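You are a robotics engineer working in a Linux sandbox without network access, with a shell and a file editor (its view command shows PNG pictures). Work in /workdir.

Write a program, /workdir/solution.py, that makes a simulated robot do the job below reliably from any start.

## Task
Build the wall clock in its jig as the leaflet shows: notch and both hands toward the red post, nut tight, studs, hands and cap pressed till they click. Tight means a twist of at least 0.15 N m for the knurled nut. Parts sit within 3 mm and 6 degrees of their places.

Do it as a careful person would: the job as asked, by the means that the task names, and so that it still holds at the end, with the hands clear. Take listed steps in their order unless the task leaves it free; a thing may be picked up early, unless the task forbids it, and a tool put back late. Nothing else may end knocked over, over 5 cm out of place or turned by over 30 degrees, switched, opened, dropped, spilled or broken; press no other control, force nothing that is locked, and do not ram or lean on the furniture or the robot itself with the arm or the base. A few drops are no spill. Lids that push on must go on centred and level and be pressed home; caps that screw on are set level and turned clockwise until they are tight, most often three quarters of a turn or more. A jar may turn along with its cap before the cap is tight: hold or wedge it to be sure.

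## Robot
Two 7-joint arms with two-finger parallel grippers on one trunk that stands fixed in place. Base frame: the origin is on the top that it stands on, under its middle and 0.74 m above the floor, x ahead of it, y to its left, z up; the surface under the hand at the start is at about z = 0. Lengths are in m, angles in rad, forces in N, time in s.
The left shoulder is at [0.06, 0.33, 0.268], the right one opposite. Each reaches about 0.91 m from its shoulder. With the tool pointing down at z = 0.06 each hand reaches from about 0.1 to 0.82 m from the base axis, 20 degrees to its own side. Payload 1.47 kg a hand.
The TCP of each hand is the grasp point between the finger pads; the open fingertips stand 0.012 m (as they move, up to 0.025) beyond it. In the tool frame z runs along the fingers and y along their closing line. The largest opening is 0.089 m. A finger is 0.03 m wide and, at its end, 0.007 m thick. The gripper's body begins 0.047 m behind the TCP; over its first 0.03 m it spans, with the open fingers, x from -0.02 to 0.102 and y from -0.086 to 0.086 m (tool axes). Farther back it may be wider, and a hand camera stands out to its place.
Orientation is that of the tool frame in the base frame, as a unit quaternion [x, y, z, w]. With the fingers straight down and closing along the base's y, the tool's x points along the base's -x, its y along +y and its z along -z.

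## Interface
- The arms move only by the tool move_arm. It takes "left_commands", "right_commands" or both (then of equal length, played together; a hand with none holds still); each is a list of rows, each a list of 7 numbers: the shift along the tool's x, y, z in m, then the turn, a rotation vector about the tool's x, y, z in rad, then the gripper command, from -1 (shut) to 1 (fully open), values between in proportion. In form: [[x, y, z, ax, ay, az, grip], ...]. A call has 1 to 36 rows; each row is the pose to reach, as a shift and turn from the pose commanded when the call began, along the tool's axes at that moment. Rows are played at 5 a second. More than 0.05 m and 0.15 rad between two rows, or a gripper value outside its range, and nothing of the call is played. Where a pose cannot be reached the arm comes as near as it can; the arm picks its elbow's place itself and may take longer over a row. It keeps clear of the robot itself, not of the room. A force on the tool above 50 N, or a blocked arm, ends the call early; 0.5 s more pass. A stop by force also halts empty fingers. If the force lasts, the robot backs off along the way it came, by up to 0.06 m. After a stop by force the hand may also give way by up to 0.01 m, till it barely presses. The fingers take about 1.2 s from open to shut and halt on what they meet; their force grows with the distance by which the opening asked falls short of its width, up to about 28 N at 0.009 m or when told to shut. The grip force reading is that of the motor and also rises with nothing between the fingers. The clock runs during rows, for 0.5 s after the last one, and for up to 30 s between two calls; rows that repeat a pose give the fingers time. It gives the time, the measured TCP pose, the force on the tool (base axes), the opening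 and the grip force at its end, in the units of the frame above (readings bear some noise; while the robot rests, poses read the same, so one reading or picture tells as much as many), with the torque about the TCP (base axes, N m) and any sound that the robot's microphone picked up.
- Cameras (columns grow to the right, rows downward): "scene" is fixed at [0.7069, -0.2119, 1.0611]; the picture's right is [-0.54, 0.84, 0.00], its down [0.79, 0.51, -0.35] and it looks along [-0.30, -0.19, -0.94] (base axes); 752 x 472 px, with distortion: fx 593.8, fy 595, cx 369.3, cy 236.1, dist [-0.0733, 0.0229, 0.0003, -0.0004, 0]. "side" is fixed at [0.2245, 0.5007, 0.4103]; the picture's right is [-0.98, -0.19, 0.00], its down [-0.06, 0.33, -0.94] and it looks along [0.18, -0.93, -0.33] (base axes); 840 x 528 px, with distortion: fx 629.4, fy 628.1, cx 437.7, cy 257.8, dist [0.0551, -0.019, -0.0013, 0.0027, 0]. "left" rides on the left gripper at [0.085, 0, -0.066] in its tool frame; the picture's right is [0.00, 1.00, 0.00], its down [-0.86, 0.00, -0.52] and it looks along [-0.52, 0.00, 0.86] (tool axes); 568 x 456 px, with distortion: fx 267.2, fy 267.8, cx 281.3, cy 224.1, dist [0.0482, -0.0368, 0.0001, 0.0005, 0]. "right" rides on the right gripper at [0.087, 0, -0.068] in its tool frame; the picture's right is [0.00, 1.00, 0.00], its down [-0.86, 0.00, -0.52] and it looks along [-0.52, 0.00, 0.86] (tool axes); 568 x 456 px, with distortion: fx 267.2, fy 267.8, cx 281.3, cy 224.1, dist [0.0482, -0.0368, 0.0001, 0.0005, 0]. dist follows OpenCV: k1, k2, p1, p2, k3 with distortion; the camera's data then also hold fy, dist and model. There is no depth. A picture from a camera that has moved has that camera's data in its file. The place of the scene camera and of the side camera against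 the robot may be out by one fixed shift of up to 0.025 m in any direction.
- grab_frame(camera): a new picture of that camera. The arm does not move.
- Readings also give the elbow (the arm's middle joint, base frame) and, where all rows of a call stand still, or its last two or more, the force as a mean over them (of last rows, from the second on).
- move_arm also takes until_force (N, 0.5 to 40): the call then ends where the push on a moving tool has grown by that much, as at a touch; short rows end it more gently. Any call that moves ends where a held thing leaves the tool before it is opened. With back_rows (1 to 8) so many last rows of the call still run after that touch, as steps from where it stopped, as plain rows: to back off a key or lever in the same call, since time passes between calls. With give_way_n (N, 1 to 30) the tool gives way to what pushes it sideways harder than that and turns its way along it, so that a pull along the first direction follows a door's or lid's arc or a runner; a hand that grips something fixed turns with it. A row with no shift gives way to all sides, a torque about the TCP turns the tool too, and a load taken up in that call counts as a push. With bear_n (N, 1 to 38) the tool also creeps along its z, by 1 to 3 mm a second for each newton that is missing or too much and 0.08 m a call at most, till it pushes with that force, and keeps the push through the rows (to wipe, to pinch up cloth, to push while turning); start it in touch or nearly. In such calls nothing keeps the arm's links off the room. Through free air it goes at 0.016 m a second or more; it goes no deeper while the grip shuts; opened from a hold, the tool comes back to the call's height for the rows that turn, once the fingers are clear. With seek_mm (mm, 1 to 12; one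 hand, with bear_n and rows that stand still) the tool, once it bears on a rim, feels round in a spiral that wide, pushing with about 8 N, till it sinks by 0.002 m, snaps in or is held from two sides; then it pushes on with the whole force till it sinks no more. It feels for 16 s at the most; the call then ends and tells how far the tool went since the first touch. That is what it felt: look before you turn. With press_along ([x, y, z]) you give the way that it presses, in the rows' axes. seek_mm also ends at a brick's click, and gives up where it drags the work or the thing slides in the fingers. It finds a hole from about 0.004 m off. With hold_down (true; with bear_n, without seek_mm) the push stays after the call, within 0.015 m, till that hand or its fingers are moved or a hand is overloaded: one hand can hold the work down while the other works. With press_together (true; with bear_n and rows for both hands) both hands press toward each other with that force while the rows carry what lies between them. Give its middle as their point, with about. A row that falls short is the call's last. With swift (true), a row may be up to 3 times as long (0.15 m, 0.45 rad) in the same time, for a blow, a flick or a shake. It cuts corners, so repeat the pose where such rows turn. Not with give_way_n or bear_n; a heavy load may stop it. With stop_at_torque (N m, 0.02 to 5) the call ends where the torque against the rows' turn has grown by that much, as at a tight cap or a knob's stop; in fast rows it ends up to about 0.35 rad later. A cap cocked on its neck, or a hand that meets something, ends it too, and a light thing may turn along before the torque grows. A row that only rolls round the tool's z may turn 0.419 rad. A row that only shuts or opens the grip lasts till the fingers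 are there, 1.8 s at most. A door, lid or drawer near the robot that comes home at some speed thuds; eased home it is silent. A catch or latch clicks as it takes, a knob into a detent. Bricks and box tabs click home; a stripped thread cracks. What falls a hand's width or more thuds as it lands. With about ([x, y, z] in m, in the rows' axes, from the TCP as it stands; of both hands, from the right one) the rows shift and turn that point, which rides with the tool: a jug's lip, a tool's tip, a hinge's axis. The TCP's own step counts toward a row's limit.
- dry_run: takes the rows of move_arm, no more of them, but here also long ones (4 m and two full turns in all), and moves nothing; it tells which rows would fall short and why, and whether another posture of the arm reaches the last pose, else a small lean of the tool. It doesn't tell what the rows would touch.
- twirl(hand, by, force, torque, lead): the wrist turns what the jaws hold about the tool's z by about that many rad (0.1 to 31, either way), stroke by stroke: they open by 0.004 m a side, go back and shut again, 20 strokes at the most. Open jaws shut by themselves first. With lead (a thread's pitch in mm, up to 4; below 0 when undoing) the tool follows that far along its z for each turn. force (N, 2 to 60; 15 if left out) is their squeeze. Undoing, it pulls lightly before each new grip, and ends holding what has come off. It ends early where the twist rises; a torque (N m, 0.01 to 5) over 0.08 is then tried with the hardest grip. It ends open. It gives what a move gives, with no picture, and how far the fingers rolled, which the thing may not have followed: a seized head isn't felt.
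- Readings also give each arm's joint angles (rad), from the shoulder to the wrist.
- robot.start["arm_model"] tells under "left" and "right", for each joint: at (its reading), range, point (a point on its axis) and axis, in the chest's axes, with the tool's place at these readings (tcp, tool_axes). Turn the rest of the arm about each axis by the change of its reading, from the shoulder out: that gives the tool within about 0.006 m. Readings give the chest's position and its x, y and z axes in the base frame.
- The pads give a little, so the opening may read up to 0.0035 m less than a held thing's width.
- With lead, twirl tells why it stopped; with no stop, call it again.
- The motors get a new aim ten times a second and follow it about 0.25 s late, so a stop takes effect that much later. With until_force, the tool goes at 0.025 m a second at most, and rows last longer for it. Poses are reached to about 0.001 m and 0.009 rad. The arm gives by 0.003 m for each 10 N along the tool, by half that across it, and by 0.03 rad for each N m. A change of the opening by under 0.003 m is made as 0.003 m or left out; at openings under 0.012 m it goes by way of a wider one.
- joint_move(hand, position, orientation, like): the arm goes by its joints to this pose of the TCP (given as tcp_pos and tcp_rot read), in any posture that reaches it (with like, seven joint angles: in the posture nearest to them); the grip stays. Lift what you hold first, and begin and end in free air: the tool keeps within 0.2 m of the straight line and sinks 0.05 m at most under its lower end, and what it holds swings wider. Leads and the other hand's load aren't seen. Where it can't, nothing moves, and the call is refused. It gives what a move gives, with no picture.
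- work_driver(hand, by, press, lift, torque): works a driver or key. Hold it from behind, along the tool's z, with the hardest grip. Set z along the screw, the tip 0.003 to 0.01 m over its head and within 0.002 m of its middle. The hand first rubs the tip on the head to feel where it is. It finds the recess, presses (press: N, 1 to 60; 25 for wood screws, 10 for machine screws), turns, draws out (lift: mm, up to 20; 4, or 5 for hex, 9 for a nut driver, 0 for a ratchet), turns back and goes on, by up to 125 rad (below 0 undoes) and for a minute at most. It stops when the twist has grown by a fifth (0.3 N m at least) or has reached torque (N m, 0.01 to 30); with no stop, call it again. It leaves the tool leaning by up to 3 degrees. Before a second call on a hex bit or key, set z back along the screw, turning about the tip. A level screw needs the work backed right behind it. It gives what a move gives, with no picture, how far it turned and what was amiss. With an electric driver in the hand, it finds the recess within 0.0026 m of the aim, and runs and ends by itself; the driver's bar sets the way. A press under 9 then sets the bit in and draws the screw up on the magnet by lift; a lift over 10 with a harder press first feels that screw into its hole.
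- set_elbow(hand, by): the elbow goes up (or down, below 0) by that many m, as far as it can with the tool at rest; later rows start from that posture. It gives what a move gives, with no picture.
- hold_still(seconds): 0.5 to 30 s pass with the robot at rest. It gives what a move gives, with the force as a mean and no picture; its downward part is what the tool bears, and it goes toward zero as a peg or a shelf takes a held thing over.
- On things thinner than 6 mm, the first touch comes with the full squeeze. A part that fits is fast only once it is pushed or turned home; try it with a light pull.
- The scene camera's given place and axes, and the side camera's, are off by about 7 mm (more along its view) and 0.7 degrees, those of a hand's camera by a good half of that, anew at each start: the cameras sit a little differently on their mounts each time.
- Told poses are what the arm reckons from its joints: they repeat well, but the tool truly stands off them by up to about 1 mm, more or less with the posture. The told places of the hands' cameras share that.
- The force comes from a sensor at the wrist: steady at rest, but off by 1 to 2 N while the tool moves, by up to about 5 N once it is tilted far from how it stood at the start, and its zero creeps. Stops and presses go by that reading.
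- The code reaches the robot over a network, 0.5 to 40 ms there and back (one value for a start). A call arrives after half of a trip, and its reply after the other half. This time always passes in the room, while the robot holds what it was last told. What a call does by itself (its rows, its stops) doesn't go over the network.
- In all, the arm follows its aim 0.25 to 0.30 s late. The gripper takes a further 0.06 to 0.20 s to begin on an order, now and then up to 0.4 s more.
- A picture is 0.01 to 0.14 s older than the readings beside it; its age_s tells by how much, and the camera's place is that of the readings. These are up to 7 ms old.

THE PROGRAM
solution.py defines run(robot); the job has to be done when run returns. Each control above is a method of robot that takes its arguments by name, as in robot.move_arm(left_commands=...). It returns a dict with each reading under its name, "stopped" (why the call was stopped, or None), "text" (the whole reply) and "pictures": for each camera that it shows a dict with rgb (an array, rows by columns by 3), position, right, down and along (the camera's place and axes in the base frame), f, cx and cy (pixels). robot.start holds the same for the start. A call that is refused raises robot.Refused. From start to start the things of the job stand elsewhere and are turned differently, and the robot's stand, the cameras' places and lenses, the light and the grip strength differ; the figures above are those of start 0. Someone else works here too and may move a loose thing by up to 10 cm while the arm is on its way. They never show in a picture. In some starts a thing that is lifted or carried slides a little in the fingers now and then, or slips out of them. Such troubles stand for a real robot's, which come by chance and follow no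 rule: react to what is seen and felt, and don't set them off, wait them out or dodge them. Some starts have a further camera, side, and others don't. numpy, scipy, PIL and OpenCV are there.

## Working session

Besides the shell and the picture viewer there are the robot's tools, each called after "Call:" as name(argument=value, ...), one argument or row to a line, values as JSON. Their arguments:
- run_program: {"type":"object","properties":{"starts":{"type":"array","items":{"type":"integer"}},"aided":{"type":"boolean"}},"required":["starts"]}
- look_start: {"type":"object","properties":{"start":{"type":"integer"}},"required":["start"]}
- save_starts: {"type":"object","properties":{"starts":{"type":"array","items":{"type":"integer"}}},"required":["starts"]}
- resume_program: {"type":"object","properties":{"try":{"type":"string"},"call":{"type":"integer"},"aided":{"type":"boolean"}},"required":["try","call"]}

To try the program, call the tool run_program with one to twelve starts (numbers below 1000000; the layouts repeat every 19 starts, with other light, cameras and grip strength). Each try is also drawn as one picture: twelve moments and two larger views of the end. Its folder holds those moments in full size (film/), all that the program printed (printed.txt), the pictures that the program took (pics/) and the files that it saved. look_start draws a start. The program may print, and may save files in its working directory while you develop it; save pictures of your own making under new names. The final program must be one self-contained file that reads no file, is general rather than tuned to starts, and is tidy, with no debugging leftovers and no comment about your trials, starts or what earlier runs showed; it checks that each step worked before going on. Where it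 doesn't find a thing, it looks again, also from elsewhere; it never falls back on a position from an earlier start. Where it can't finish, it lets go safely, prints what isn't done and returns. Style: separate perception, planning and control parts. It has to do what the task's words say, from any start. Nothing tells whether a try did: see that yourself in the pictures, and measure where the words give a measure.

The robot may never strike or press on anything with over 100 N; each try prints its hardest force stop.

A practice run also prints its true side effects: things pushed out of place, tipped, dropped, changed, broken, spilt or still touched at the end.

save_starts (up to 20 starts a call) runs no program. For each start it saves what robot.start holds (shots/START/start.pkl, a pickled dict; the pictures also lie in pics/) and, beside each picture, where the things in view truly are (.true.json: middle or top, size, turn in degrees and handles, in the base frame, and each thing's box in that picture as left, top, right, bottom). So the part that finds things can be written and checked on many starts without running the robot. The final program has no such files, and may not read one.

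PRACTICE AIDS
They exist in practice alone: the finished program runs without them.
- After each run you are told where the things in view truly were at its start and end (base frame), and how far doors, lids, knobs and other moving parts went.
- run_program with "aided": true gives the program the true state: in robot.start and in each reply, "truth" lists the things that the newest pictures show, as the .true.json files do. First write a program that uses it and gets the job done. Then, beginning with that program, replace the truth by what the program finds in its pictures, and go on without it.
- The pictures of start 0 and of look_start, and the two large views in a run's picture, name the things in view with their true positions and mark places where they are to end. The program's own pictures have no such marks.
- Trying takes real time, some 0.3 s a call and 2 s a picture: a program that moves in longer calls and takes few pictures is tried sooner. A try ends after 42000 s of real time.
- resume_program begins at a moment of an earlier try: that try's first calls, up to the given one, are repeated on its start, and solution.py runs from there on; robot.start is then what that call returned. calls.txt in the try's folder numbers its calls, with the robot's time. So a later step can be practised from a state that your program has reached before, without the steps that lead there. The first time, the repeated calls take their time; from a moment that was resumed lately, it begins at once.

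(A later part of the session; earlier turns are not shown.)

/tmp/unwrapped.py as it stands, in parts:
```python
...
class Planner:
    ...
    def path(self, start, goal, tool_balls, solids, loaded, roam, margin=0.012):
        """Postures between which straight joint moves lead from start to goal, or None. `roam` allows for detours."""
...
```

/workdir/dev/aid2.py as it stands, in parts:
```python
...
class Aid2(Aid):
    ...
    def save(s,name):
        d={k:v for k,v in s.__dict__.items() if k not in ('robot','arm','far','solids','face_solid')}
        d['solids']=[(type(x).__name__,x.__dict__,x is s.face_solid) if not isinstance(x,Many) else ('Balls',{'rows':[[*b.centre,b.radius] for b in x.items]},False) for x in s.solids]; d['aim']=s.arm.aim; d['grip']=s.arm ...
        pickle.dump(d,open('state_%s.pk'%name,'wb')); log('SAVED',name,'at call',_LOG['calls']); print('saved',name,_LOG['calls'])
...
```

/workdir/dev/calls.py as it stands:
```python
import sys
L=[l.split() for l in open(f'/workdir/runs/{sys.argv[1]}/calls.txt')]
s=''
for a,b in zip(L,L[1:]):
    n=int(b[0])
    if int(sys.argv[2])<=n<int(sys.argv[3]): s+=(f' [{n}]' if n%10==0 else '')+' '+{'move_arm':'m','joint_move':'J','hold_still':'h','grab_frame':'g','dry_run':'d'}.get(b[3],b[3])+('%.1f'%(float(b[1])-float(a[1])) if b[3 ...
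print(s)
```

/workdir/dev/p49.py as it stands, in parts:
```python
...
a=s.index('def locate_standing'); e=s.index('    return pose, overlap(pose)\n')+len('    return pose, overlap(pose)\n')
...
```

View /workdir/view/slip319.png

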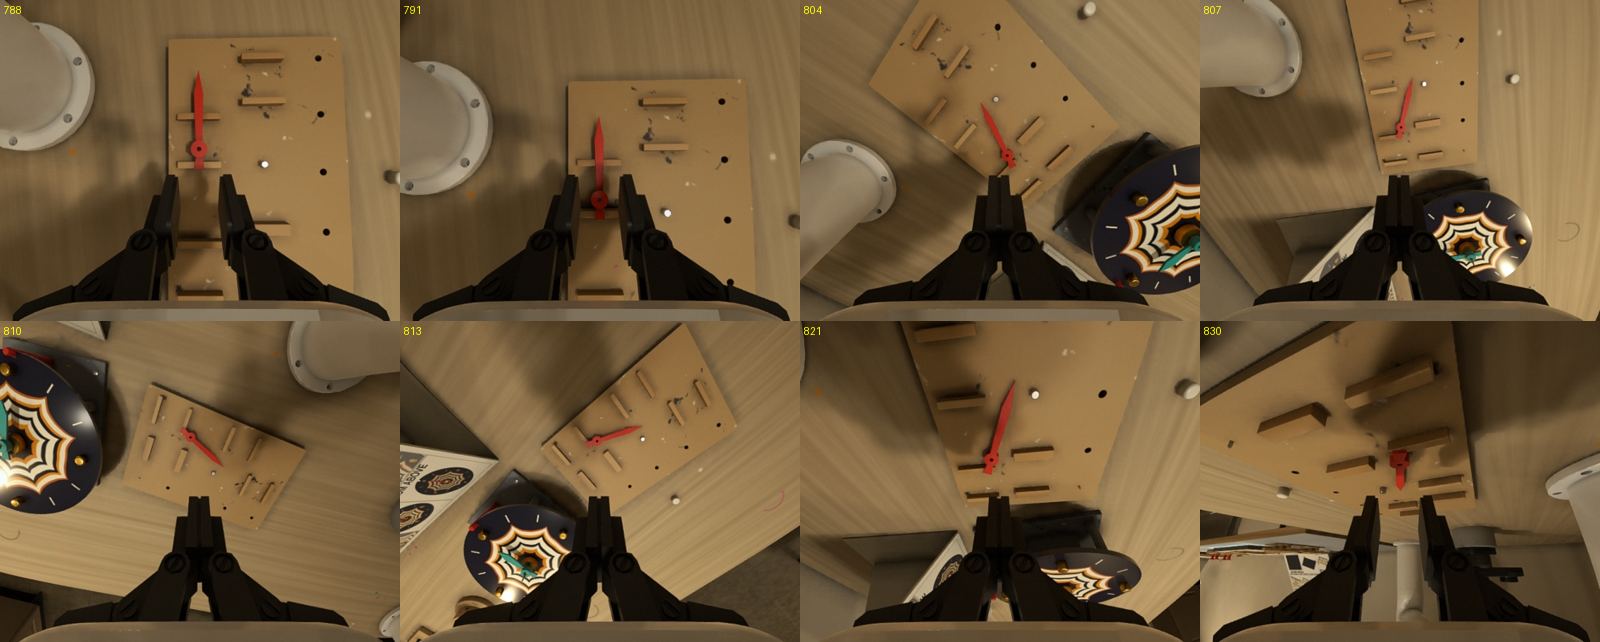

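View /workdir/view/slip324.png

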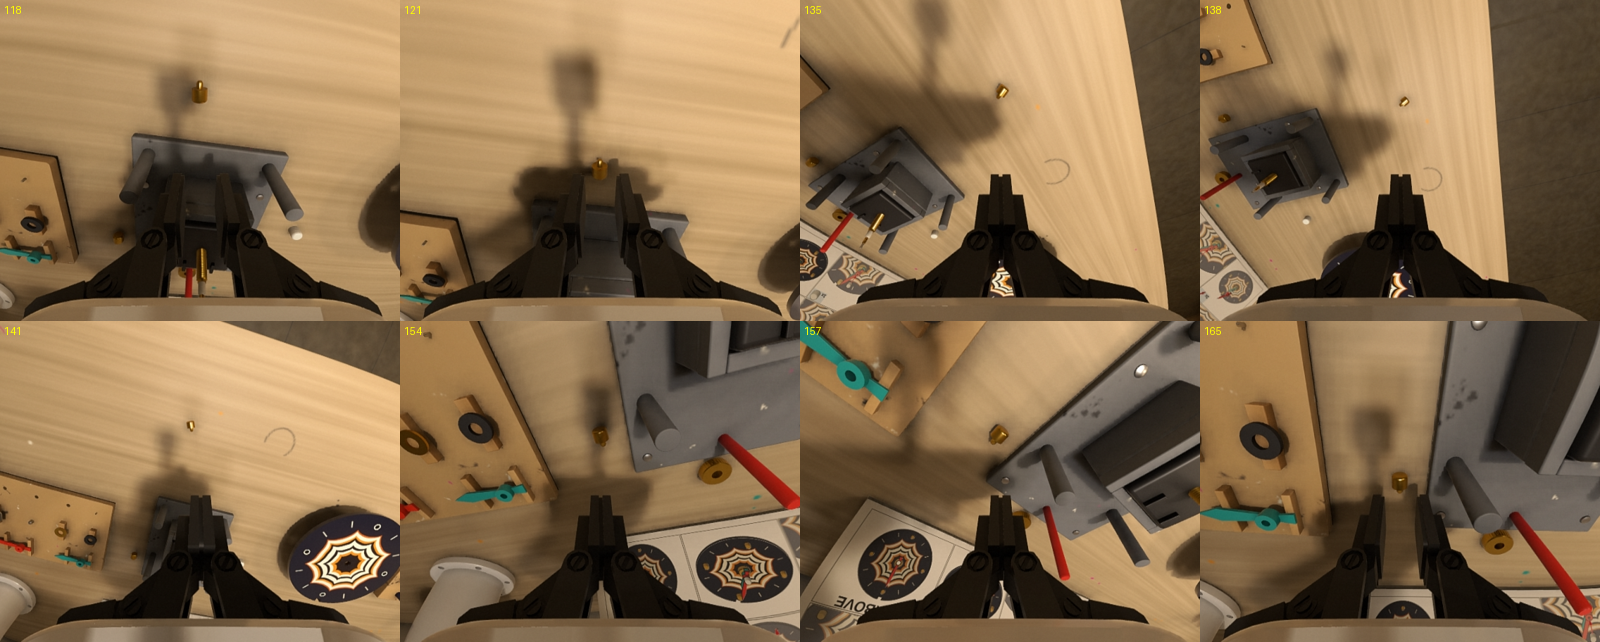

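Call:
run_program(
  starts=[326,328,329,336,337,344,346],
)

```text
start 326: the program ran to its end; ended at 1302 s after 837 calls; force stops 0; side effects: none; picture: runs/087_start326/film.png
truly, at the start (base frame, m): steel hanger middle [0.217, 0.189, 0.023], turned 135.0 degrees; rubber washer middle [0.346, 0.318, 0.024], turned -135.0 degrees; poured clock face middle [0.686, 0.567, 0.043], turned -132.0 degrees; brass washer middle [0.31, 0.282, 0.023], turned -135.0 degrees; knurled nut middle [0.377, 0.059, 0.005], turned -84.0 degrees; hour stud middle [0.351, 0.484, 0.006], turned 160.0 degrees; hour stud middle [0.294, 0.098, 0.006], turned 28.0 degrees; hour stud middle [0.163, 0.356, 0.006], turned -148.0 degrees; hour stud middle [0.34, 0.421, 0.006], turned -33.0 degrees; short hour hand middle [0.368, 0.259, 0.026], turned 135.0 degrees; long minute hand middle [0.283, 0.174, 0.026], turned 135.0 degrees; white cap middle [0.437, 0.222, 0.006], turned 162.0 degrees; clock movement middle [0.463, 0.428, 0.075], turned -135.0 degrees; parts board middle [0.279, 0.244, 0.011], turned -135.0 degrees
truly, at the end (base frame, m): steel hanger middle [0.478, 0.413, 0.062], turned -136.0 degrees; rubber washer middle [0.463, 0.428, 0.064], turned -135.0 degrees; poured clock face middle [0.463, 0.429, 0.068], turned -135.0 degrees; brass washer middle [0.464, 0.428, 0.072], turned 134.0 degrees; knurled nut middle [0.463, 0.429, 0.078], turned -61.0 degrees; hour stud middle [0.407, 0.372, 0.074], turned -101.0 degrees; hour stud middle [0.519, 0.485, 0.074], turned -91.0 degrees; hour stud middle [0.52, 0.372, 0.074], turned 79.0 degrees; hour stud middle [0.406, 0.485, 0.074], turned 133.0 degrees; short hour hand middle [0.474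, 0.417, 0.089], turned -135.0 degrees; long minute hand middle [0.482, 0.41, 0.096], turned -135.0 degrees; white cap middle [0.463, 0.429, 0.106], turned 177.0 degrees; clock movement middle [0.463, 0.429, 0.075], turned -135.0 degrees; parts board middle [0.279, 0.244, 0.011], turned -135.0 degrees; leaflet middle [0.674, 0.19, 0.133], turned -145.0 degrees; drying stand middle [0.686, 0.567, 0.02], turned -132.0 degrees

start 328: the program ran to its end; ended at 1284 s after 804 calls; force stops 0; side effects: none; picture: runs/087_start328/film.png
truly, at the start (base frame, m): steel hanger middle [0.338, -0.178, 0.023], turned 42.0 degrees; rubber washer middle [0.461, -0.314, 0.024], turned 132.0 degrees; poured clock face middle [0.716, -0.539, 0.043], turned 171.0 degrees; brass washer middle [0.426, -0.275, 0.023], turned 132.0 degrees; knurled nut middle [0.589, -0.248, 0.005], turned 95.0 degrees; hour stud middle [0.581, -0.336, 0.006], turned 40.0 degrees; hour stud middle [0.423, -0.032, 0.006], turned -125.0 degrees; hour stud middle [0.292, -0.32, 0.006], turned 85.0 degrees; hour stud middle [0.216, -0.295, 0.006], turned 170.0 degrees; short hour hand middle [0.401, -0.333, 0.026], turned 42.0 degrees; long minute hand middle [0.32, -0.243, 0.026], turned 42.0 degrees; white cap middle [0.323, -0.446, 0.006], turned 115.0 degrees; clock movement middle [0.534, -0.428, 0.075], turned 135.0 degrees; leaflet middle [0.258, -0.564, 0.133], turned 135.0 degrees; parts board middle [0.39, -0.243, 0.011], turned 132.0 degrees; drying stand middle [0.716, -0.539, 0.02], turned 171.0 degrees
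truly, at the end (base frame, m): steel hanger middle [0.518, -0.442, 0.062], turned 132.0 degrees; rubber washer middle [0.533, -0.428, 0.064], turned 102.0 degrees; poured clock face middle [0.533, -0.428, 0.068], turned 135.0 degrees; brass washer middle [0.534, -0.428, 0.072], turned 104.0 degrees; knurled nut middle [0.533, -0.428, 0.078], turned 57.0 degrees; hour stud middle [0.477, -0.485, 0.074], turned 62.0 degrees; hour stud middle [0.59, -0.484, 0.074], turned 92.0 degrees; hour stud middle [0.589, -0.371, 0.074], turned 94.0 degrees; hour stud middle [0.476, -0.371, 0.074], turned 141.0 degrees; short hour hand middle [0.522, -0.439, 0.089], turned 135.0 degrees; long minute hand middle [0.515, -0.446, 0.096], turned 135.0 degrees; white cap middle [0.533, -0.428, 0.106], turned 130.0 degrees; clock movement middle [0.533, -0.428, 0.075], turned 135.0 degrees; parts board middle [0.39, -0.243, 0.011], turned 132.0 degrees; leaflet middle [0.258, -0.564, 0.133], turned 135.0 degrees; drying stand middle [0.716, -0.539, 0.02], turned 171.0 degrees

start 329: the program ran to its end; ended at 1214 s after 771 calls; force stops 0; side effects: none; picture: runs/087_start329/film.png
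truly, at the start (base frame, m): steel hanger middle [0.263, 0.256, 0.023], turned 135.0 degrees; rubber washer middle [0.392, 0.386, 0.024], turned -135.0 degrees; poured clock face middle [0.692, 0.645, 0.043], turned -164.0 degrees; brass washer middle [0.355, 0.349, 0.023], turned -135.0 degrees; knurled nut middle [0.38, 0.611, 0.005], turned -144.0 degrees; hour stud middle [0.5, 0.283, 0.006], turned 110.0 degrees; hour stud middle [0.156, 0.504, 0.006], turned 134.0 degrees; hour stud middle [0.24, 0.451, 0.006], turned -35.0 degrees; hour stud middle [0.352, 0.043, 0.006], turned 66.0 degrees; short hour hand middle [0.414, 0.327, 0.026], turned 135.0 degrees; long minute hand middle [0.33, 0.242, 0.026], turned 135.0 degrees; white cap middle [0.173, 0.462, 0.006], turned 51.0 degrees; leaflet middle [0.728, 0.239, 0.133], turned -131.0 degrees
truly, at the end (base frame, m): steel hanger middle [0.514, 0.448, 0.062], turned -135.0 degrees; rubber washer middle [0.499, 0.463, 0.064], turned -135.0 degrees; poured clock face middle [0.498, 0.464, 0.068], turned -135.0 degrees; brass washer middle [0.499, 0.462, 0.072], turned -135.0 degrees; knurled nut middle [0.499, 0.463, 0.078], turned -180.0 degrees; hour stud middle [0.442, 0.52, 0.074], turned -88.0 degrees; hour stud middle [0.442, 0.407, 0.074], turned -90.0 degrees; hour stud middle [0.555, 0.52, 0.074], turned 123.0 degrees; hour stud middle [0.555, 0.407, 0.074], turned -89.0 degrees; short hour hand middle [0.51, 0.451, 0.089], turned -135.0 degrees; long minute hand middle [0.517, 0.444, 0.096], turned -135.0 degrees; white cap middle [0.499, 0.463, 0.106], turned 13.0 degrees; clock movement middle [0.499, 0.463, 0.075], turned -135.0 degrees; parts board middle [0.325, 0.311, 0.011], turned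 -135.0 degrees; leaflet middle [0.728, 0.239, 0.133], turned -131.0 degrees; drying stand middle [0.692, 0.645, 0.02], turned -164.0 degrees

start 336: the program ran to its end; ended at 2604 s after 1956 calls; force stops 0; side effects: clock cushion is still touched; picture: runs/087_start336/film.png
truly, at the start (base frame, m): steel hanger middle [0.147, 0.015, 0.023], turned 129.0 degrees; rubber washer middle [0.289, 0.13, 0.024], turned -141.0 degrees; poured clock face middle [0.47, 0.443, 0.043], turned -129.0 degrees; brass washer middle [0.249, 0.097, 0.023], turned -141.0 degrees; knurled nut middle [0.4, 0.212, 0.015], turned 147.0 degrees; hour stud middle [0.297, 0.402, 0.006], turned 173.0 degrees; hour stud middle [0.261, 0.304, 0.006], turned 56.0 degrees; hour stud middle [0.375, 0.125, 0.008], turned -119.0 degrees; hour stud middle [0.106, -0.12, 0.006], turned -22.0 degrees; short hour hand middle [0.305, 0.069, 0.026], turned 129.0 degrees; long minute hand middle [0.211, -0.006, 0.026], turned 129.0 degrees; white cap middle [0.414, 0.255, 0.016], turned -124.0 degrees; leaflet middle [0.549, 0.028, 0.133], turned -132.0 degrees; clock movement middle [0.357, 0.251, 0.075], turned -135.0 degrees; parts board middle [0.215, 0.063, 0.011], turned -141.0 degrees; drying stand middle [0.47, 0.443, 0.02], turned -129.0 degrees
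truly, at the end (base frame, m): 
Not done: the rubber washer: a rubber washer was not found
Not done: the clock face
Not done: the brass washer
Not done: putting the nut on
Not done: tightening the nut
Not done: hour stud 1
Not done: hour stud 2
Not done: hour stud 3
Not done: hour stud 4
Not done: the hour hand
Not done: the minute hand
Not done: the cap

start 337: the program ran to its end; ended at 1308 s after 813 calls; force stops 0; side effects: none; picture: runs/087_start337/film.png
truly, at the start (base frame, m): steel hanger middle [0.252, 0.154, 0.023], turned 135.0 degrees; rubber washer middle [0.382, 0.283, 0.024], turned -135.0 degrees; poured clock face middle [0.7, 0.596, 0.043], turned -137.0 degrees; brass washer middle [0.345, 0.246, 0.023], turned -135.0 degrees; knurled nut middle [0.458, 0.003, 0.005], turned 177.0 degrees; hour stud middle [0.188, 0.319, 0.006], turned -94.0 degrees; hour stud middle [0.199, 0.276, 0.006], turned -21.0 degrees; hour stud middle [0.465, 0.358, 0.016], turned 161.0 degrees; hour stud middle [0.502, 0.166, 0.006], turned 156.0 degrees; short hour hand middle [0.403, 0.224, 0.026], turned 135.0 degrees; long minute hand middle [0.318, 0.139, 0.026], turned 135.0 degrees; white cap middle [0.53, 0.236, 0.006], turned 6.0 degrees; leaflet middle [0.708, 0.133, 0.133], turned -135.0 degrees; clock movement middle [0.498, 0.393, 0.075], turned -135.0 degrees; parts board middle [0.315, 0.209, 0.011], turned -135.0 degrees
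truly, at the end (base frame, m): steel hanger middle [0.513, 0.378, 0.062], turned -135.0 degrees; rubber washer middle [0.498, 0.393, 0.064], turned -105.0 degrees; poured clock face middle [0.498, 0.393, 0.068], turned -135.0 degrees; brass washer middle [0.498, 0.392, 0.072], turned -107.0 degrees; knurled nut middle [0.498, 0.393, 0.078], turned -156.0 degrees; hour stud middle [0.442, 0.337, 0.074], turned 119.0 degrees; hour stud middle [0.442, 0.45, 0.074], turned 117.0 degrees; hour stud middle [0.555, 0.449, 0.074], turned -91.0 degrees; hour stud middle [0.555, 0.336, 0.074], turned -101.0 degrees; short hour hand middle [0.509, 0.381, 0.089], turned -135.0 degrees; long minute hand middle [0.516, 0.374, 0.096], turned -135.0 degrees; white cap middle [0.498, 0.393, 0.106], turned 19.0 degrees; clock movement middle [0.498, 0.393, 0.075], turned -135.0 degrees; parts board middle [0.315, 0.209, 0.011], turned -135.0 degrees; drying stand middle [0.7, 0.595, 0.02], turned -137.0 degrees; leaflet middle [0.708, 0.133, 0.133], turned -135.0 degrees

start 344: the program ran to its end; ended at 1517 s after 955 calls; force stops 0; side effects: none; picture: runs/087_start344/film.png
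truly, at the start (base frame, m): steel hanger middle [0.134, 0.032, 0.023], turned 132.0 degrees; rubber washer middle [0.269, 0.155, 0.024], turned -138.0 degrees; poured clock face middle [0.401, 0.435, 0.043], turned -130.0 degrees; brass washer middle [0.231, 0.12, 0.023], turned -138.0 degrees; knurled nut middle [0.258, 0.331, 0.005], turned -144.0 degrees; hour stud middle [0.424, 0.337, 0.006], turned 133.0 degrees; hour stud middle [0.366, 0.06, 0.006], turned 159.0 degrees; hour stud middle [0.184, -0.103, 0.006], turned 81.0 degrees; hour stud middle [0.177, 0.287, 0.006], turned 67.0 degrees; short hour hand middle [0.288, 0.096, 0.026], turned 132.0 degrees; long minute hand middle [0.199, 0.015, 0.026], turned 132.0 degrees; white cap middle [0.458, 0.296, 0.006], turned 39.0 degrees; drying stand middle [0.401, 0.435, 0.02], turned -130.0 degrees; clock movement middle [0.357, 0.251, 0.075], turned -135.0 degrees; leaflet middle [0.567, 0.049, 0.133], turned -136.0 degrees; white tip cap middle [0.664, 0.59, 0.025], turned -135.0 degrees
truly, at the end (base frame, m): steel hanger middle [0.371, 0.236, 0.062], turned -135.0 degrees; rubber washer middle [0.357, 0.25, 0.064], turned -115.0 degrees; poured clock face middle [0.357, 0.251, 0.068], turned -135.0 degrees; brass washer middle [0.357, 0.25, 0.072], turned -106.0 degrees; knurled nut middle [0.357, 0.251, 0.078], turned 96.0 degrees; hour stud middle [0.301, 0.194, 0.074], turned -128.0 degrees; hour stud middle [0.301, 0.307, 0.074], turned 53.0 degrees; hour stud middle [0.414, 0.307, 0.074], turned -100.0 degrees; hour stud middle [0.414, 0.194, 0.074], turned 46.0 degrees; short hour hand middle [0.368, 0.239, 0.089], turned -135.0 degrees; long minute hand middle [0.376, 0.232, 0.096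], turned -135.0 degrees; white cap middle [0.357, 0.251, 0.106], turned 46.0 degrees; clock movement middle [0.357, 0.251, 0.075], turned -135.0 degrees; drying stand middle [0.401, 0.435, 0.02], turned -130.0 degrees; parts board middle [0.199, 0.084, 0.011], turned -138.0 degrees; leaflet middle [0.567, 0.049, 0.133], turned -136.0 degrees

start 346: the program ran to its end; ended at 1361 s after 879 calls; force stops 0; side effects: none; picture: runs/087_start346/film.png
truly, at the start (base frame, m): steel hanger middle [0.252, 0.153, 0.023], turned 135.0 degrees; rubber washer middle [0.382, 0.283, 0.024], turned -135.0 degrees; poured clock face middle [0.603, 0.543, 0.043], turned -120.0 degrees; brass washer middle [0.345, 0.246, 0.023], turned -135.0 degrees; knurled nut middle [0.569, 0.292, 0.011], turned 152.0 degrees; hour stud middle [0.21, 0.096, 0.006], turned 74.0 degrees; hour stud middle [0.56, 0.366, 0.016], turned -178.0 degrees; hour stud middle [0.075, 0.138, 0.006], turned -109.0 degrees; hour stud middle [0.203, 0.412, 0.006], turned -74.0 degrees; short hour hand middle [0.403, 0.224, 0.026], turned 135.0 degrees; long minute hand middle [0.319, 0.139, 0.026], turned 135.0 degrees; white cap middle [0.47, 0.197, 0.006], turned -157.0 degrees; clock movement middle [0.499, 0.392, 0.075], turned -135.0 degrees; parts board middle [0.315, 0.209, 0.011], turned -135.0 degrees; drying stand middle [0.603, 0.543, 0.02], turned -120.0 degrees; leaflet middle [0.694, 0.183, 0.133], turned -146.0 degrees
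truly, at the end (base frame, m): steel hanger middle [0.513, 0.377, 0.062], turned -135.0 degrees; rubber washer middle [0.498, 0.392, 0.064], turned -107.0 degrees; poured clock face middle [0.498, 0.393, 0.068], turned -136.0 degrees; brass washer middle [0.498, 0.392, 0.072], turned -106.0 degrees; knurled nut middle [0.498, 0.392, 0.078], turned -180.0 degrees; hour stud middle [0.442, 0.45, 0.074], turned 116.0 degrees; hour stud middle [0.441, 0.337, 0.074], turned 115.0 degrees; hour stud middle [0.555, 0.449, 0.074], turned -124.0 degrees; hour stud middle [0.554, 0.336, 0.074], turned 130.0 degrees; short hour hand middle [0.51, 0.381, 0.089], turned -135.0 degrees; long minute hand middle [0.517, 0.374, 0.096], turned -135.0 degrees; white cap middle [0.498, 0.392, 0.106], turned -143.0 degrees; clock movement middle [0.498, 0.392, 0.075], turned -135.0 degrees; drying stand middle [0.603, 0.543, 0.02], turned -120.0 degrees; leaflet middle [0.694, 0.183, 0.133], turned -146.0 degrees; parts board middle [0.315, 0.209, 0.011], turned -135.0 degrees
```

```bash
cd /workdir; python3 dev/lint.py solution.py | cut -c1-170; grep -n "open(\|pickle\|np.load\|imread\|print(" solution.py; sed -n 1,30p solution.py
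```

```text
WORD 98 """Where the lines start + t * way enter and leave the solid, grown by the margin."""
WORD 1228 found = optimize.least_squares(lambda trial: errors(pose_for(trial - 100)), np.full(6, 100.0), loss="soft_l1",
WORD 1334 model = start["arm_model"][side]
WORD 1335 chest = make_pose(start["chest position"], np.array(start["chest axes"], float).T)
WORD 1477 """Postures between which straight joint moves lead from start to goal, or None. `roam` allows for detours."""
WORD 1976 """The start and the end of a level stroke of the tool, or None if there is no room for it."""
WORD 2355 """Goes to the start of the best chain of poses that the arm can pass, and tells which it is, or None.
WORD 2536 """Goes to above the start of the best of the strokes, and gives that stroke."""
WORD 2571 """Lowers the load from the height `start` to its seat, trying offsets until it has passed all barriers.
WORD 2979 self.bench = bench = Bench(find_jig(arms, self.robot.start["pictures"]))
3577:        print("Not done:", shortfall)
"""Builds the wall clock in its jig with the arm that stands nearer to it.

The file has five parts: geometry and the kit's dimensions, perception, planning, control and the job itself.
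Lengths are in metres, angles in radians, forces in newtons. A pose is a 4 x 4 matrix in the base frame.
"""
import copy
import itertools
from contextlib import suppress
from dataclasses import dataclass, replace
from functools import cached_property, partial

import cv2
import numpy as np
from scipy import ndimage, optimize
from scipy.spatial.transform import Rotation

# ======================================================================================================================
# Geometry
# ======================================================================================================================

X, Y, Z = np.eye(3)


class Trouble(Exception):
    """A step could not be done."""


def unit(vector):
    vector = np.asarray(vector, float)
    return vector / np.linalg.norm(vector, axis=-1, keepdims=True)
```

View /workdir/runs/087_start336/film.png

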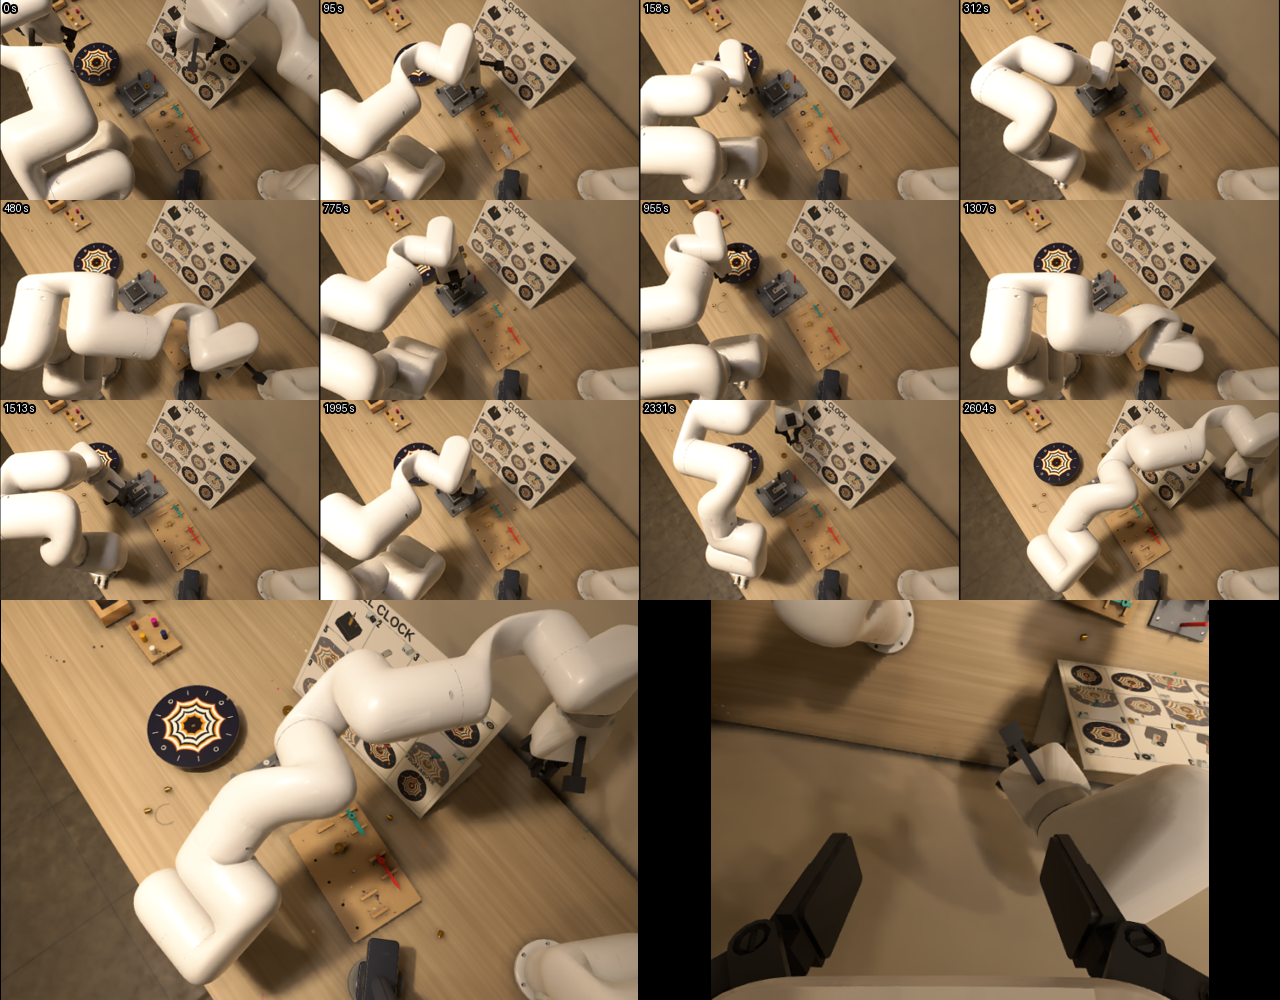

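```bash
cd /workdir; cat > dev/slips.py <<'EOF'
import glob,sys
for r in sys.argv[1:]:
    L=[l.split() for l in open(r+'/calls.txt')]
    print(r,len(L),[(b[0],round(float(b[1])-float(a[1]),1),c[3]) for a,b,c in zip(L,L[1:],L[2:]) if b[3]=='hold_still' and float(b[1])-float(a[1])>1.85 and c[3]!='grab_frame'])
EOF
python3 dev/slips.py runs/087_*; cat > dev/sheet.py <<'EOF'
import glob,os,sys,numpy as np
from PIL import Image, ImageDraw
run,lo,n=sys.argv[1],int(sys.argv[2]),int(sys.argv[3])
L=[l.split() for l in open(f'runs/{run}/calls.txt')]
g=[int(l[0]) for l in L if l[3]=='grab_frame']
ps=[p for p in sorted(glob.glob(f'runs/{run}/pics/*.png'),key=lambda p:int(os.path.basename(p).split('_')[0])) if not os.path.basename(p).startswith('000_')]
calls=[c for c in g if c>=lo][:n]
S=Image.new('RGB',(4*400,(n+3)//4*321))
for i,c in enumerate(calls):
    im=Image.open(ps[g.index(c)]).convert('RGB').resize((400,321)); ImageDraw.Draw(im).text((4,4),f'{c} {os.path.basename(ps[g.index(c)])}',fill=(255,255,0)); S.paste(im,(i%4*400,i//4*321))
S.save('view/sheet.png')
EOF
cat src/47_scout.py | sed -n 60,215p
```

```text
runs/087_start326 833 []
runs/087_start328 803 []
runs/087_start329 763 []
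runs/087_start336 1925 [('548', 2.0, 'hold_still')]
runs/087_start337 813 []
runs/087_start344 954 [('88', 2.1, 'move_arm')]
runs/087_start346 878 [('116', 2.0, 'move_arm')]
                break
            picks = np.argsort(-gains)[:8]
            index = rig.go([[poses[pick]] for pick in picks], 0.015, -4 * gains[picks] / gains.max(), roam=len(views) < 2)
            if index is not None:
                views.append(rig.view())
                seen += covers[picks[index]]
                log('survey', gains[picks[index]], np.mean(seen == 0), np.mean(seen == 1))  #DBG
            for pick in sorted(picks if index is None else picks[[index]], reverse=True):
                del poses[pick], covers[pick]
        return views

    def take_stock(self, views):
        """Finds the leaflet, the parts board, the face and the loose parts."""
        bench = self.bench
        for sweep in range(3):
            views = self.survey(views if sweep == 0 else (), sweep=sweep)
            if sweep == 0 and not self.adopt_calibration(*calibrate(views, bench.jig, (4, 0))):
                views = [view.remounted(self.rig.mount) for view in views]
            if bench.leaflet is None:
                leaflet, support = find_leaflet(views, bench.jig, jig_solids(bench.jig))
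                log('leaflet', mm(place(inverse(bench.jig), leaflet[:3, 3])), support)  #DBG
                bench.leaflet = leaflet if support > 0.3 else None
            if bench.board is None:
                self.enter_board(views)
            if bench.face is None:
                self.enter_face(views)
            if bench.board is not None and bench.face is not None:
                self.enter_items(views, bench.surface(0.002))
                if not self.missing or sweep > 0:
                    return
        raise Trouble("the parts board or the clock face was not found")

    def enter_board(self, views, low=Bench.AREA_LOW, high=Bench.AREA_HIGH):
        bench = self.bench
        board, support = find_board(views, bench.jig, low, high, jig_solids(bench.jig), bench.waiting or BOARD_PARTS, bench.board)
        log('board', mm(place(inverse(bench.jig), board[:3, 3])), np.degrees(yaw_of(inverse(bench.jig) @ board)), support)  #DBG
        if support > 0.45:
            bench.place_board(board)

    def enter_face(self, views):
        bench = self.bench
        face, support = find_face(views, bench.jig, Bench.AREA_LOW, Bench.AREA_HIGH, jig_solids(bench.jig))
        log('face', mm(place(inverse(bench.jig), face[:3, 3])), np.degrees(yaw_of(inverse(bench.jig) @ face)), support)  #DBG
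        if support > 0.55:
            bench.face = face
            bench.stand = face[:2, 3] if bench.stand is None else bench.stand

    def enter_items(self, views, grid):
        items = find_items(views, grid, self.rig.screens(), self.missing, self.bench.loose)
        for item in items:
            self.bench.loose.append(item)
            self.missing.remove(item.body)
        log('missing', [body.name for body in self.missing])  #DBG
        return items

    def enter_part(self, views, grid, part, by_outline):
        """Looks closely where the views may show a flat part, and enters it if it is there."""
        bench = self.bench
        solids = self.rig.screens(bench.board) + [item.ball for item in bench.loose]
        for guess in match_part(views, grid, solids, part, by_outline)[:3]:
            middle = place(guess, part.middle)
            views = self.rig.look_twice(middle, 0.17, (1.25, 1.05))
            corner = place(inverse(bench.jig), middle)[:2] - 0.06
            patch = bench.surface(0.0015 if by_outline else 0.001, corner, corner + 0.12, middle[2] < POST_TOP)
            closer = match_part(views, patch, solids, part, by_outline)
            if len(views) < 2 or not closer:
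                continue
            pose, support = locate_part(views, closer[0], self.rig.screens(), part)
            if any(bench.face_hides(pose[:3, 3], view) for view in views):
                views += self.rig.look_twice(pose[:3, 3] * (1, 1, 0) + middle[2] * Z, 0.17, (1.05, 0.85))
                pose, support = locate_part(views, closer[0], self.rig.screens(), part)
            log('stray', part.name, mm(place(inverse(bench.jig), pose[:3, 3])), pose[:3, 2], support, mm(bench.gap_under(part, pose)))  #DBG
            _tell(self.rig, part, pose)  #DBG
            if support > 0.6 and abs(bench.gap_under(part, pose)) < 0.004:
                bench.waiting[part] = bench.resting(part, pose)
                return

    def look_for(self, thing, near=None):
        """Searches for a loose or a flat part, first round the point where it was last seen and then everywhere."""
        areas = [(Bench.AREA_LOW, Bench.AREA_HIGH, sweep) for sweep in range(3)] + [(*strip, 0) for strip in Bench.OUTSKIRTS]
        if near is not None:
            middle = place(inverse(self.bench.jig), near)[:2]
            areas = [(middle - 0.135, middle + 0.135, sweep) for sweep in range(3)] + areas
        count = self.missing.count(thing)
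        for low, high, sweep in areas:
            views, grid = self.survey((), low, high, sweep), self.bench.surface(0.002, low, high, sweep == 2)
            if isinstance(thing, Body):
                for item in self.enter_items(views, grid):
                    self.confirm(item)
            else:
                self.enter_part(views, grid, thing, by_outline=sweep != 1 and thing not in (HOUR, MINUTE))
            if self.missing.count(thing) < count or thing in self.bench.waiting:
                return
        raise Trouble(f"a {thing.name} was not found")

    def track(self, part):
        """Finds a flat part that is not where it was: the whole board may have been moved, or the part alone."""
        bench = self.bench
        last, middle = bench.waiting[part][:3, 3], place(inverse(bench.jig), bench.board[:3, 3])[:2]
        self.enter_board(self.survey((), middle - 0.19, middle + 0.19), middle - 0.12, middle + 0.12)
        if np.linalg.norm(bench.waiting[part][:3, 3] - last) < 0.003:
            del bench.waiting[part]
            self.look_for(part, last)

    def confirm(self, item):
        """Measures a loose part from close by and tells whether it is there; if not, it counts as missing."""
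        views = self.rig.look_twice(item.centre, 0.15, (1.1, 1.35, 0.8))
        if not views:
            return True
        level, solids = self.bench.level_under(item), self.rig.screens() + self.bench.neighbours(item)
        pose, mismatch = locate_body(views, item.body, item.centre, level, solids, item.pose)
        if item.body is CAP_BODY and abs(pose[2, 2]) < 0.7:  # its hole shows only from the end
            azimuths = np.arctan2(pose[1, 2], pose[0, 2]) + np.add.outer((0, np.pi), (0, -0.3, 0.3)).ravel()
            views += filter(None, [self.rig.look_at(item.centre, 0.15, azimuths, (0.8,))])
            pose, mismatch = locate_cap(views, item.centre, level, solids)
        log('inspect', item.body.name, len(views), mm(place(pose, item.body.middle) - item.centre), pose[:3, 2], mismatch)  #DBG
        _tell(self.rig, item.body, pose)  #DBG
        if mismatch < MISMATCH_LIMIT:
            item.pose = pose
        else:
            self.bench.loose.remove(item)
            self.missing.append(item.body)
        return mismatch < MISMATCH_LIMIT

    def measure_face(self):
        """Measures the face on its stand from close by; if it is not where it was, searches for it."""
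        bench = self.bench
        for sweep in range(3):
            views = self.rig.look_twice(bench.face[:3, 3] + 0.006 * Z, 0.21, (1.3, 1.1))
            solids = self.rig.screens(bench.face)
            disc, _ = best_fit(views, disc_outline(), [bench.face], (0.01, 0.01, 0.001, 1e-6, 1e-6, 1e-6), solids)
            face, support = fit_face(views, turn_to_notch(views, disc, solids), solids)
            log('face', mm(place(inverse(bench.jig), face[:3, 3])), np.degrees(turn_of(inverse(bench.jig) @ face)), support)  #DBG
            _tell(self.rig, 'face', face)  #DBG
            if support > 0.6:
                bench.face = flat_pose(*face[:2, 3], yaw_of(face), face[2, 3])
                return
            self.enter_face(self.survey(sweep=sweep))
        raise Trouble("the clock face was not found on its stand")

    def measure_dial(self, views):
        """Measures the face in the jig and tells the share of its edges that was found."""
        bench = self.bench
        guess = shifted(bench.face_seat, FACE_THICKNESS * Z) if bench.dial is None else bench.dial
        load = [Ball(self.rig.load_pose[:3, 3], 0.013)] if self.rig.load else []
        solids = bench.fittings + jig_solids(bench.jig)[3:5] + load
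        dial, support = fit_face(views, guess, solids, (0.002, 0.002, 0.002, 0.005, 0.005, 0.01), 4)
        log('dial', mm(place(inverse(bench.jig), dial[:3, 3])), np.degrees(turn_of(inverse(bench.jig) @ dial)), support)  #DBG
        return dial, support

    def sees_face_seated(self):
        """Measures the face in the jig from two sides, enters it, and tells whether it lies on its seat."""
        bench, seated = self.bench, shifted(self.bench.face_seat, FACE_THICKNESS * Z)
        dial, support = self.measure_dial(self.rig.look_twice(bench.jig[:3, 3] + 0.11 * Z, 0.18, (1.3, 1.1)))
        _tell(self.rig, 'face', dial)  #DBG
        if support < 0.5:
```

```bash
cd /workdir && python3 dev/calls.py 087_start336 280 620; python3 dev/sheet.py 087_start336 490 16
```

```text
 [280] J1.9 J0.9 h g J1.4 h g h g J1.8 [290] h g J2.2 J2.0 h g J2.0 J1.8 h g [300] J3.7 h g J1.8 J1.7 h g J2.2 h g [310] J1.2 J2.2 J2.2 h g h g J2.5 h g [320] J1.8 J2.3 h g J4.5 J3.5 h g J2.6 J1.8 [330] h g J2.4 h g J2.3 J2.0 h g J2.7 [340] J2.5 h g J2.3 J1.3 h g J1.7 J2.4 h [350] g J2.4 J2.3 J1.7 h g J3.7 J1.6 J0.9 h [360] g J1.9 J0.9 h g h g J2.2 J2.6 J0.9 [370] h g J1.9 J1.7 h g J4.2 h g J1.9 [380] J1.8 h g J2.7 J1.5 h g J2.4 J1.5 h [390] g J2.2 J2.5 J1.8 h g J2.3 J1.9 h g [400] J2.1 J1.9 h g J2.9 J2.5 h g J2.9 J1.4 [410] J1.7 h g J1.9 J1.0 h g h g J2.8 [420] h g J2.6 J2.9 J1.8 h g J3.1 J1.9 h [430] g J2.2 J2.8 h g J1.9 J1.7 J1.8 h g [440] J1.9 J1.8 J1.6 J1.3 h g J1.8 J1.5 h g [450] J2.6 J1.4 h g J2.7 J1.9 J2.3 h g J3.4 [460] J2.4 h g h g J3.0 h g J0.9 h [470] g J2.2 h g J1.6 h g h g J12.0 [480] J1.7 J2.2 h g J1.9 h g m1.5 J1.9 d [490] h g m2.9 h g g m1.3 m1.1 m1.2 m2.1 [500] m1.4 h m0.8 m1.1 m0.8 J1.9 d h m1.2 m1.1 [510] m1.2 m6.8 m1.5 m1.2 J1.4 h g J1.8 h g [520] m2.0 J1.5 d h g m2.9 h g g m1.2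 [530] m2.2 m0.9 h m0.7 m1.2 m0.7 J1.2 J1.2 d h [540] g h m1.2 m1.1 m1.2 m1.2 m4.2 m10.4 h h [550] g m1.4 J1.4 h g J1.8 h g h g [560] J2.0 h g J1.9 h g J3.2 h g J1.5 [570] J1.1 h g J1.0 J1.9 h g h g J4.1 [580] h g J2.6 h g J1.7 h g J2.7 h [590] g J2.3 J0.9 h g J3.1 h g J4.8 h [600] g J5.2 h g J2.1 h g J5.8 h g [610] h g J3.8 h g J2.8 h g J2.1 h
```

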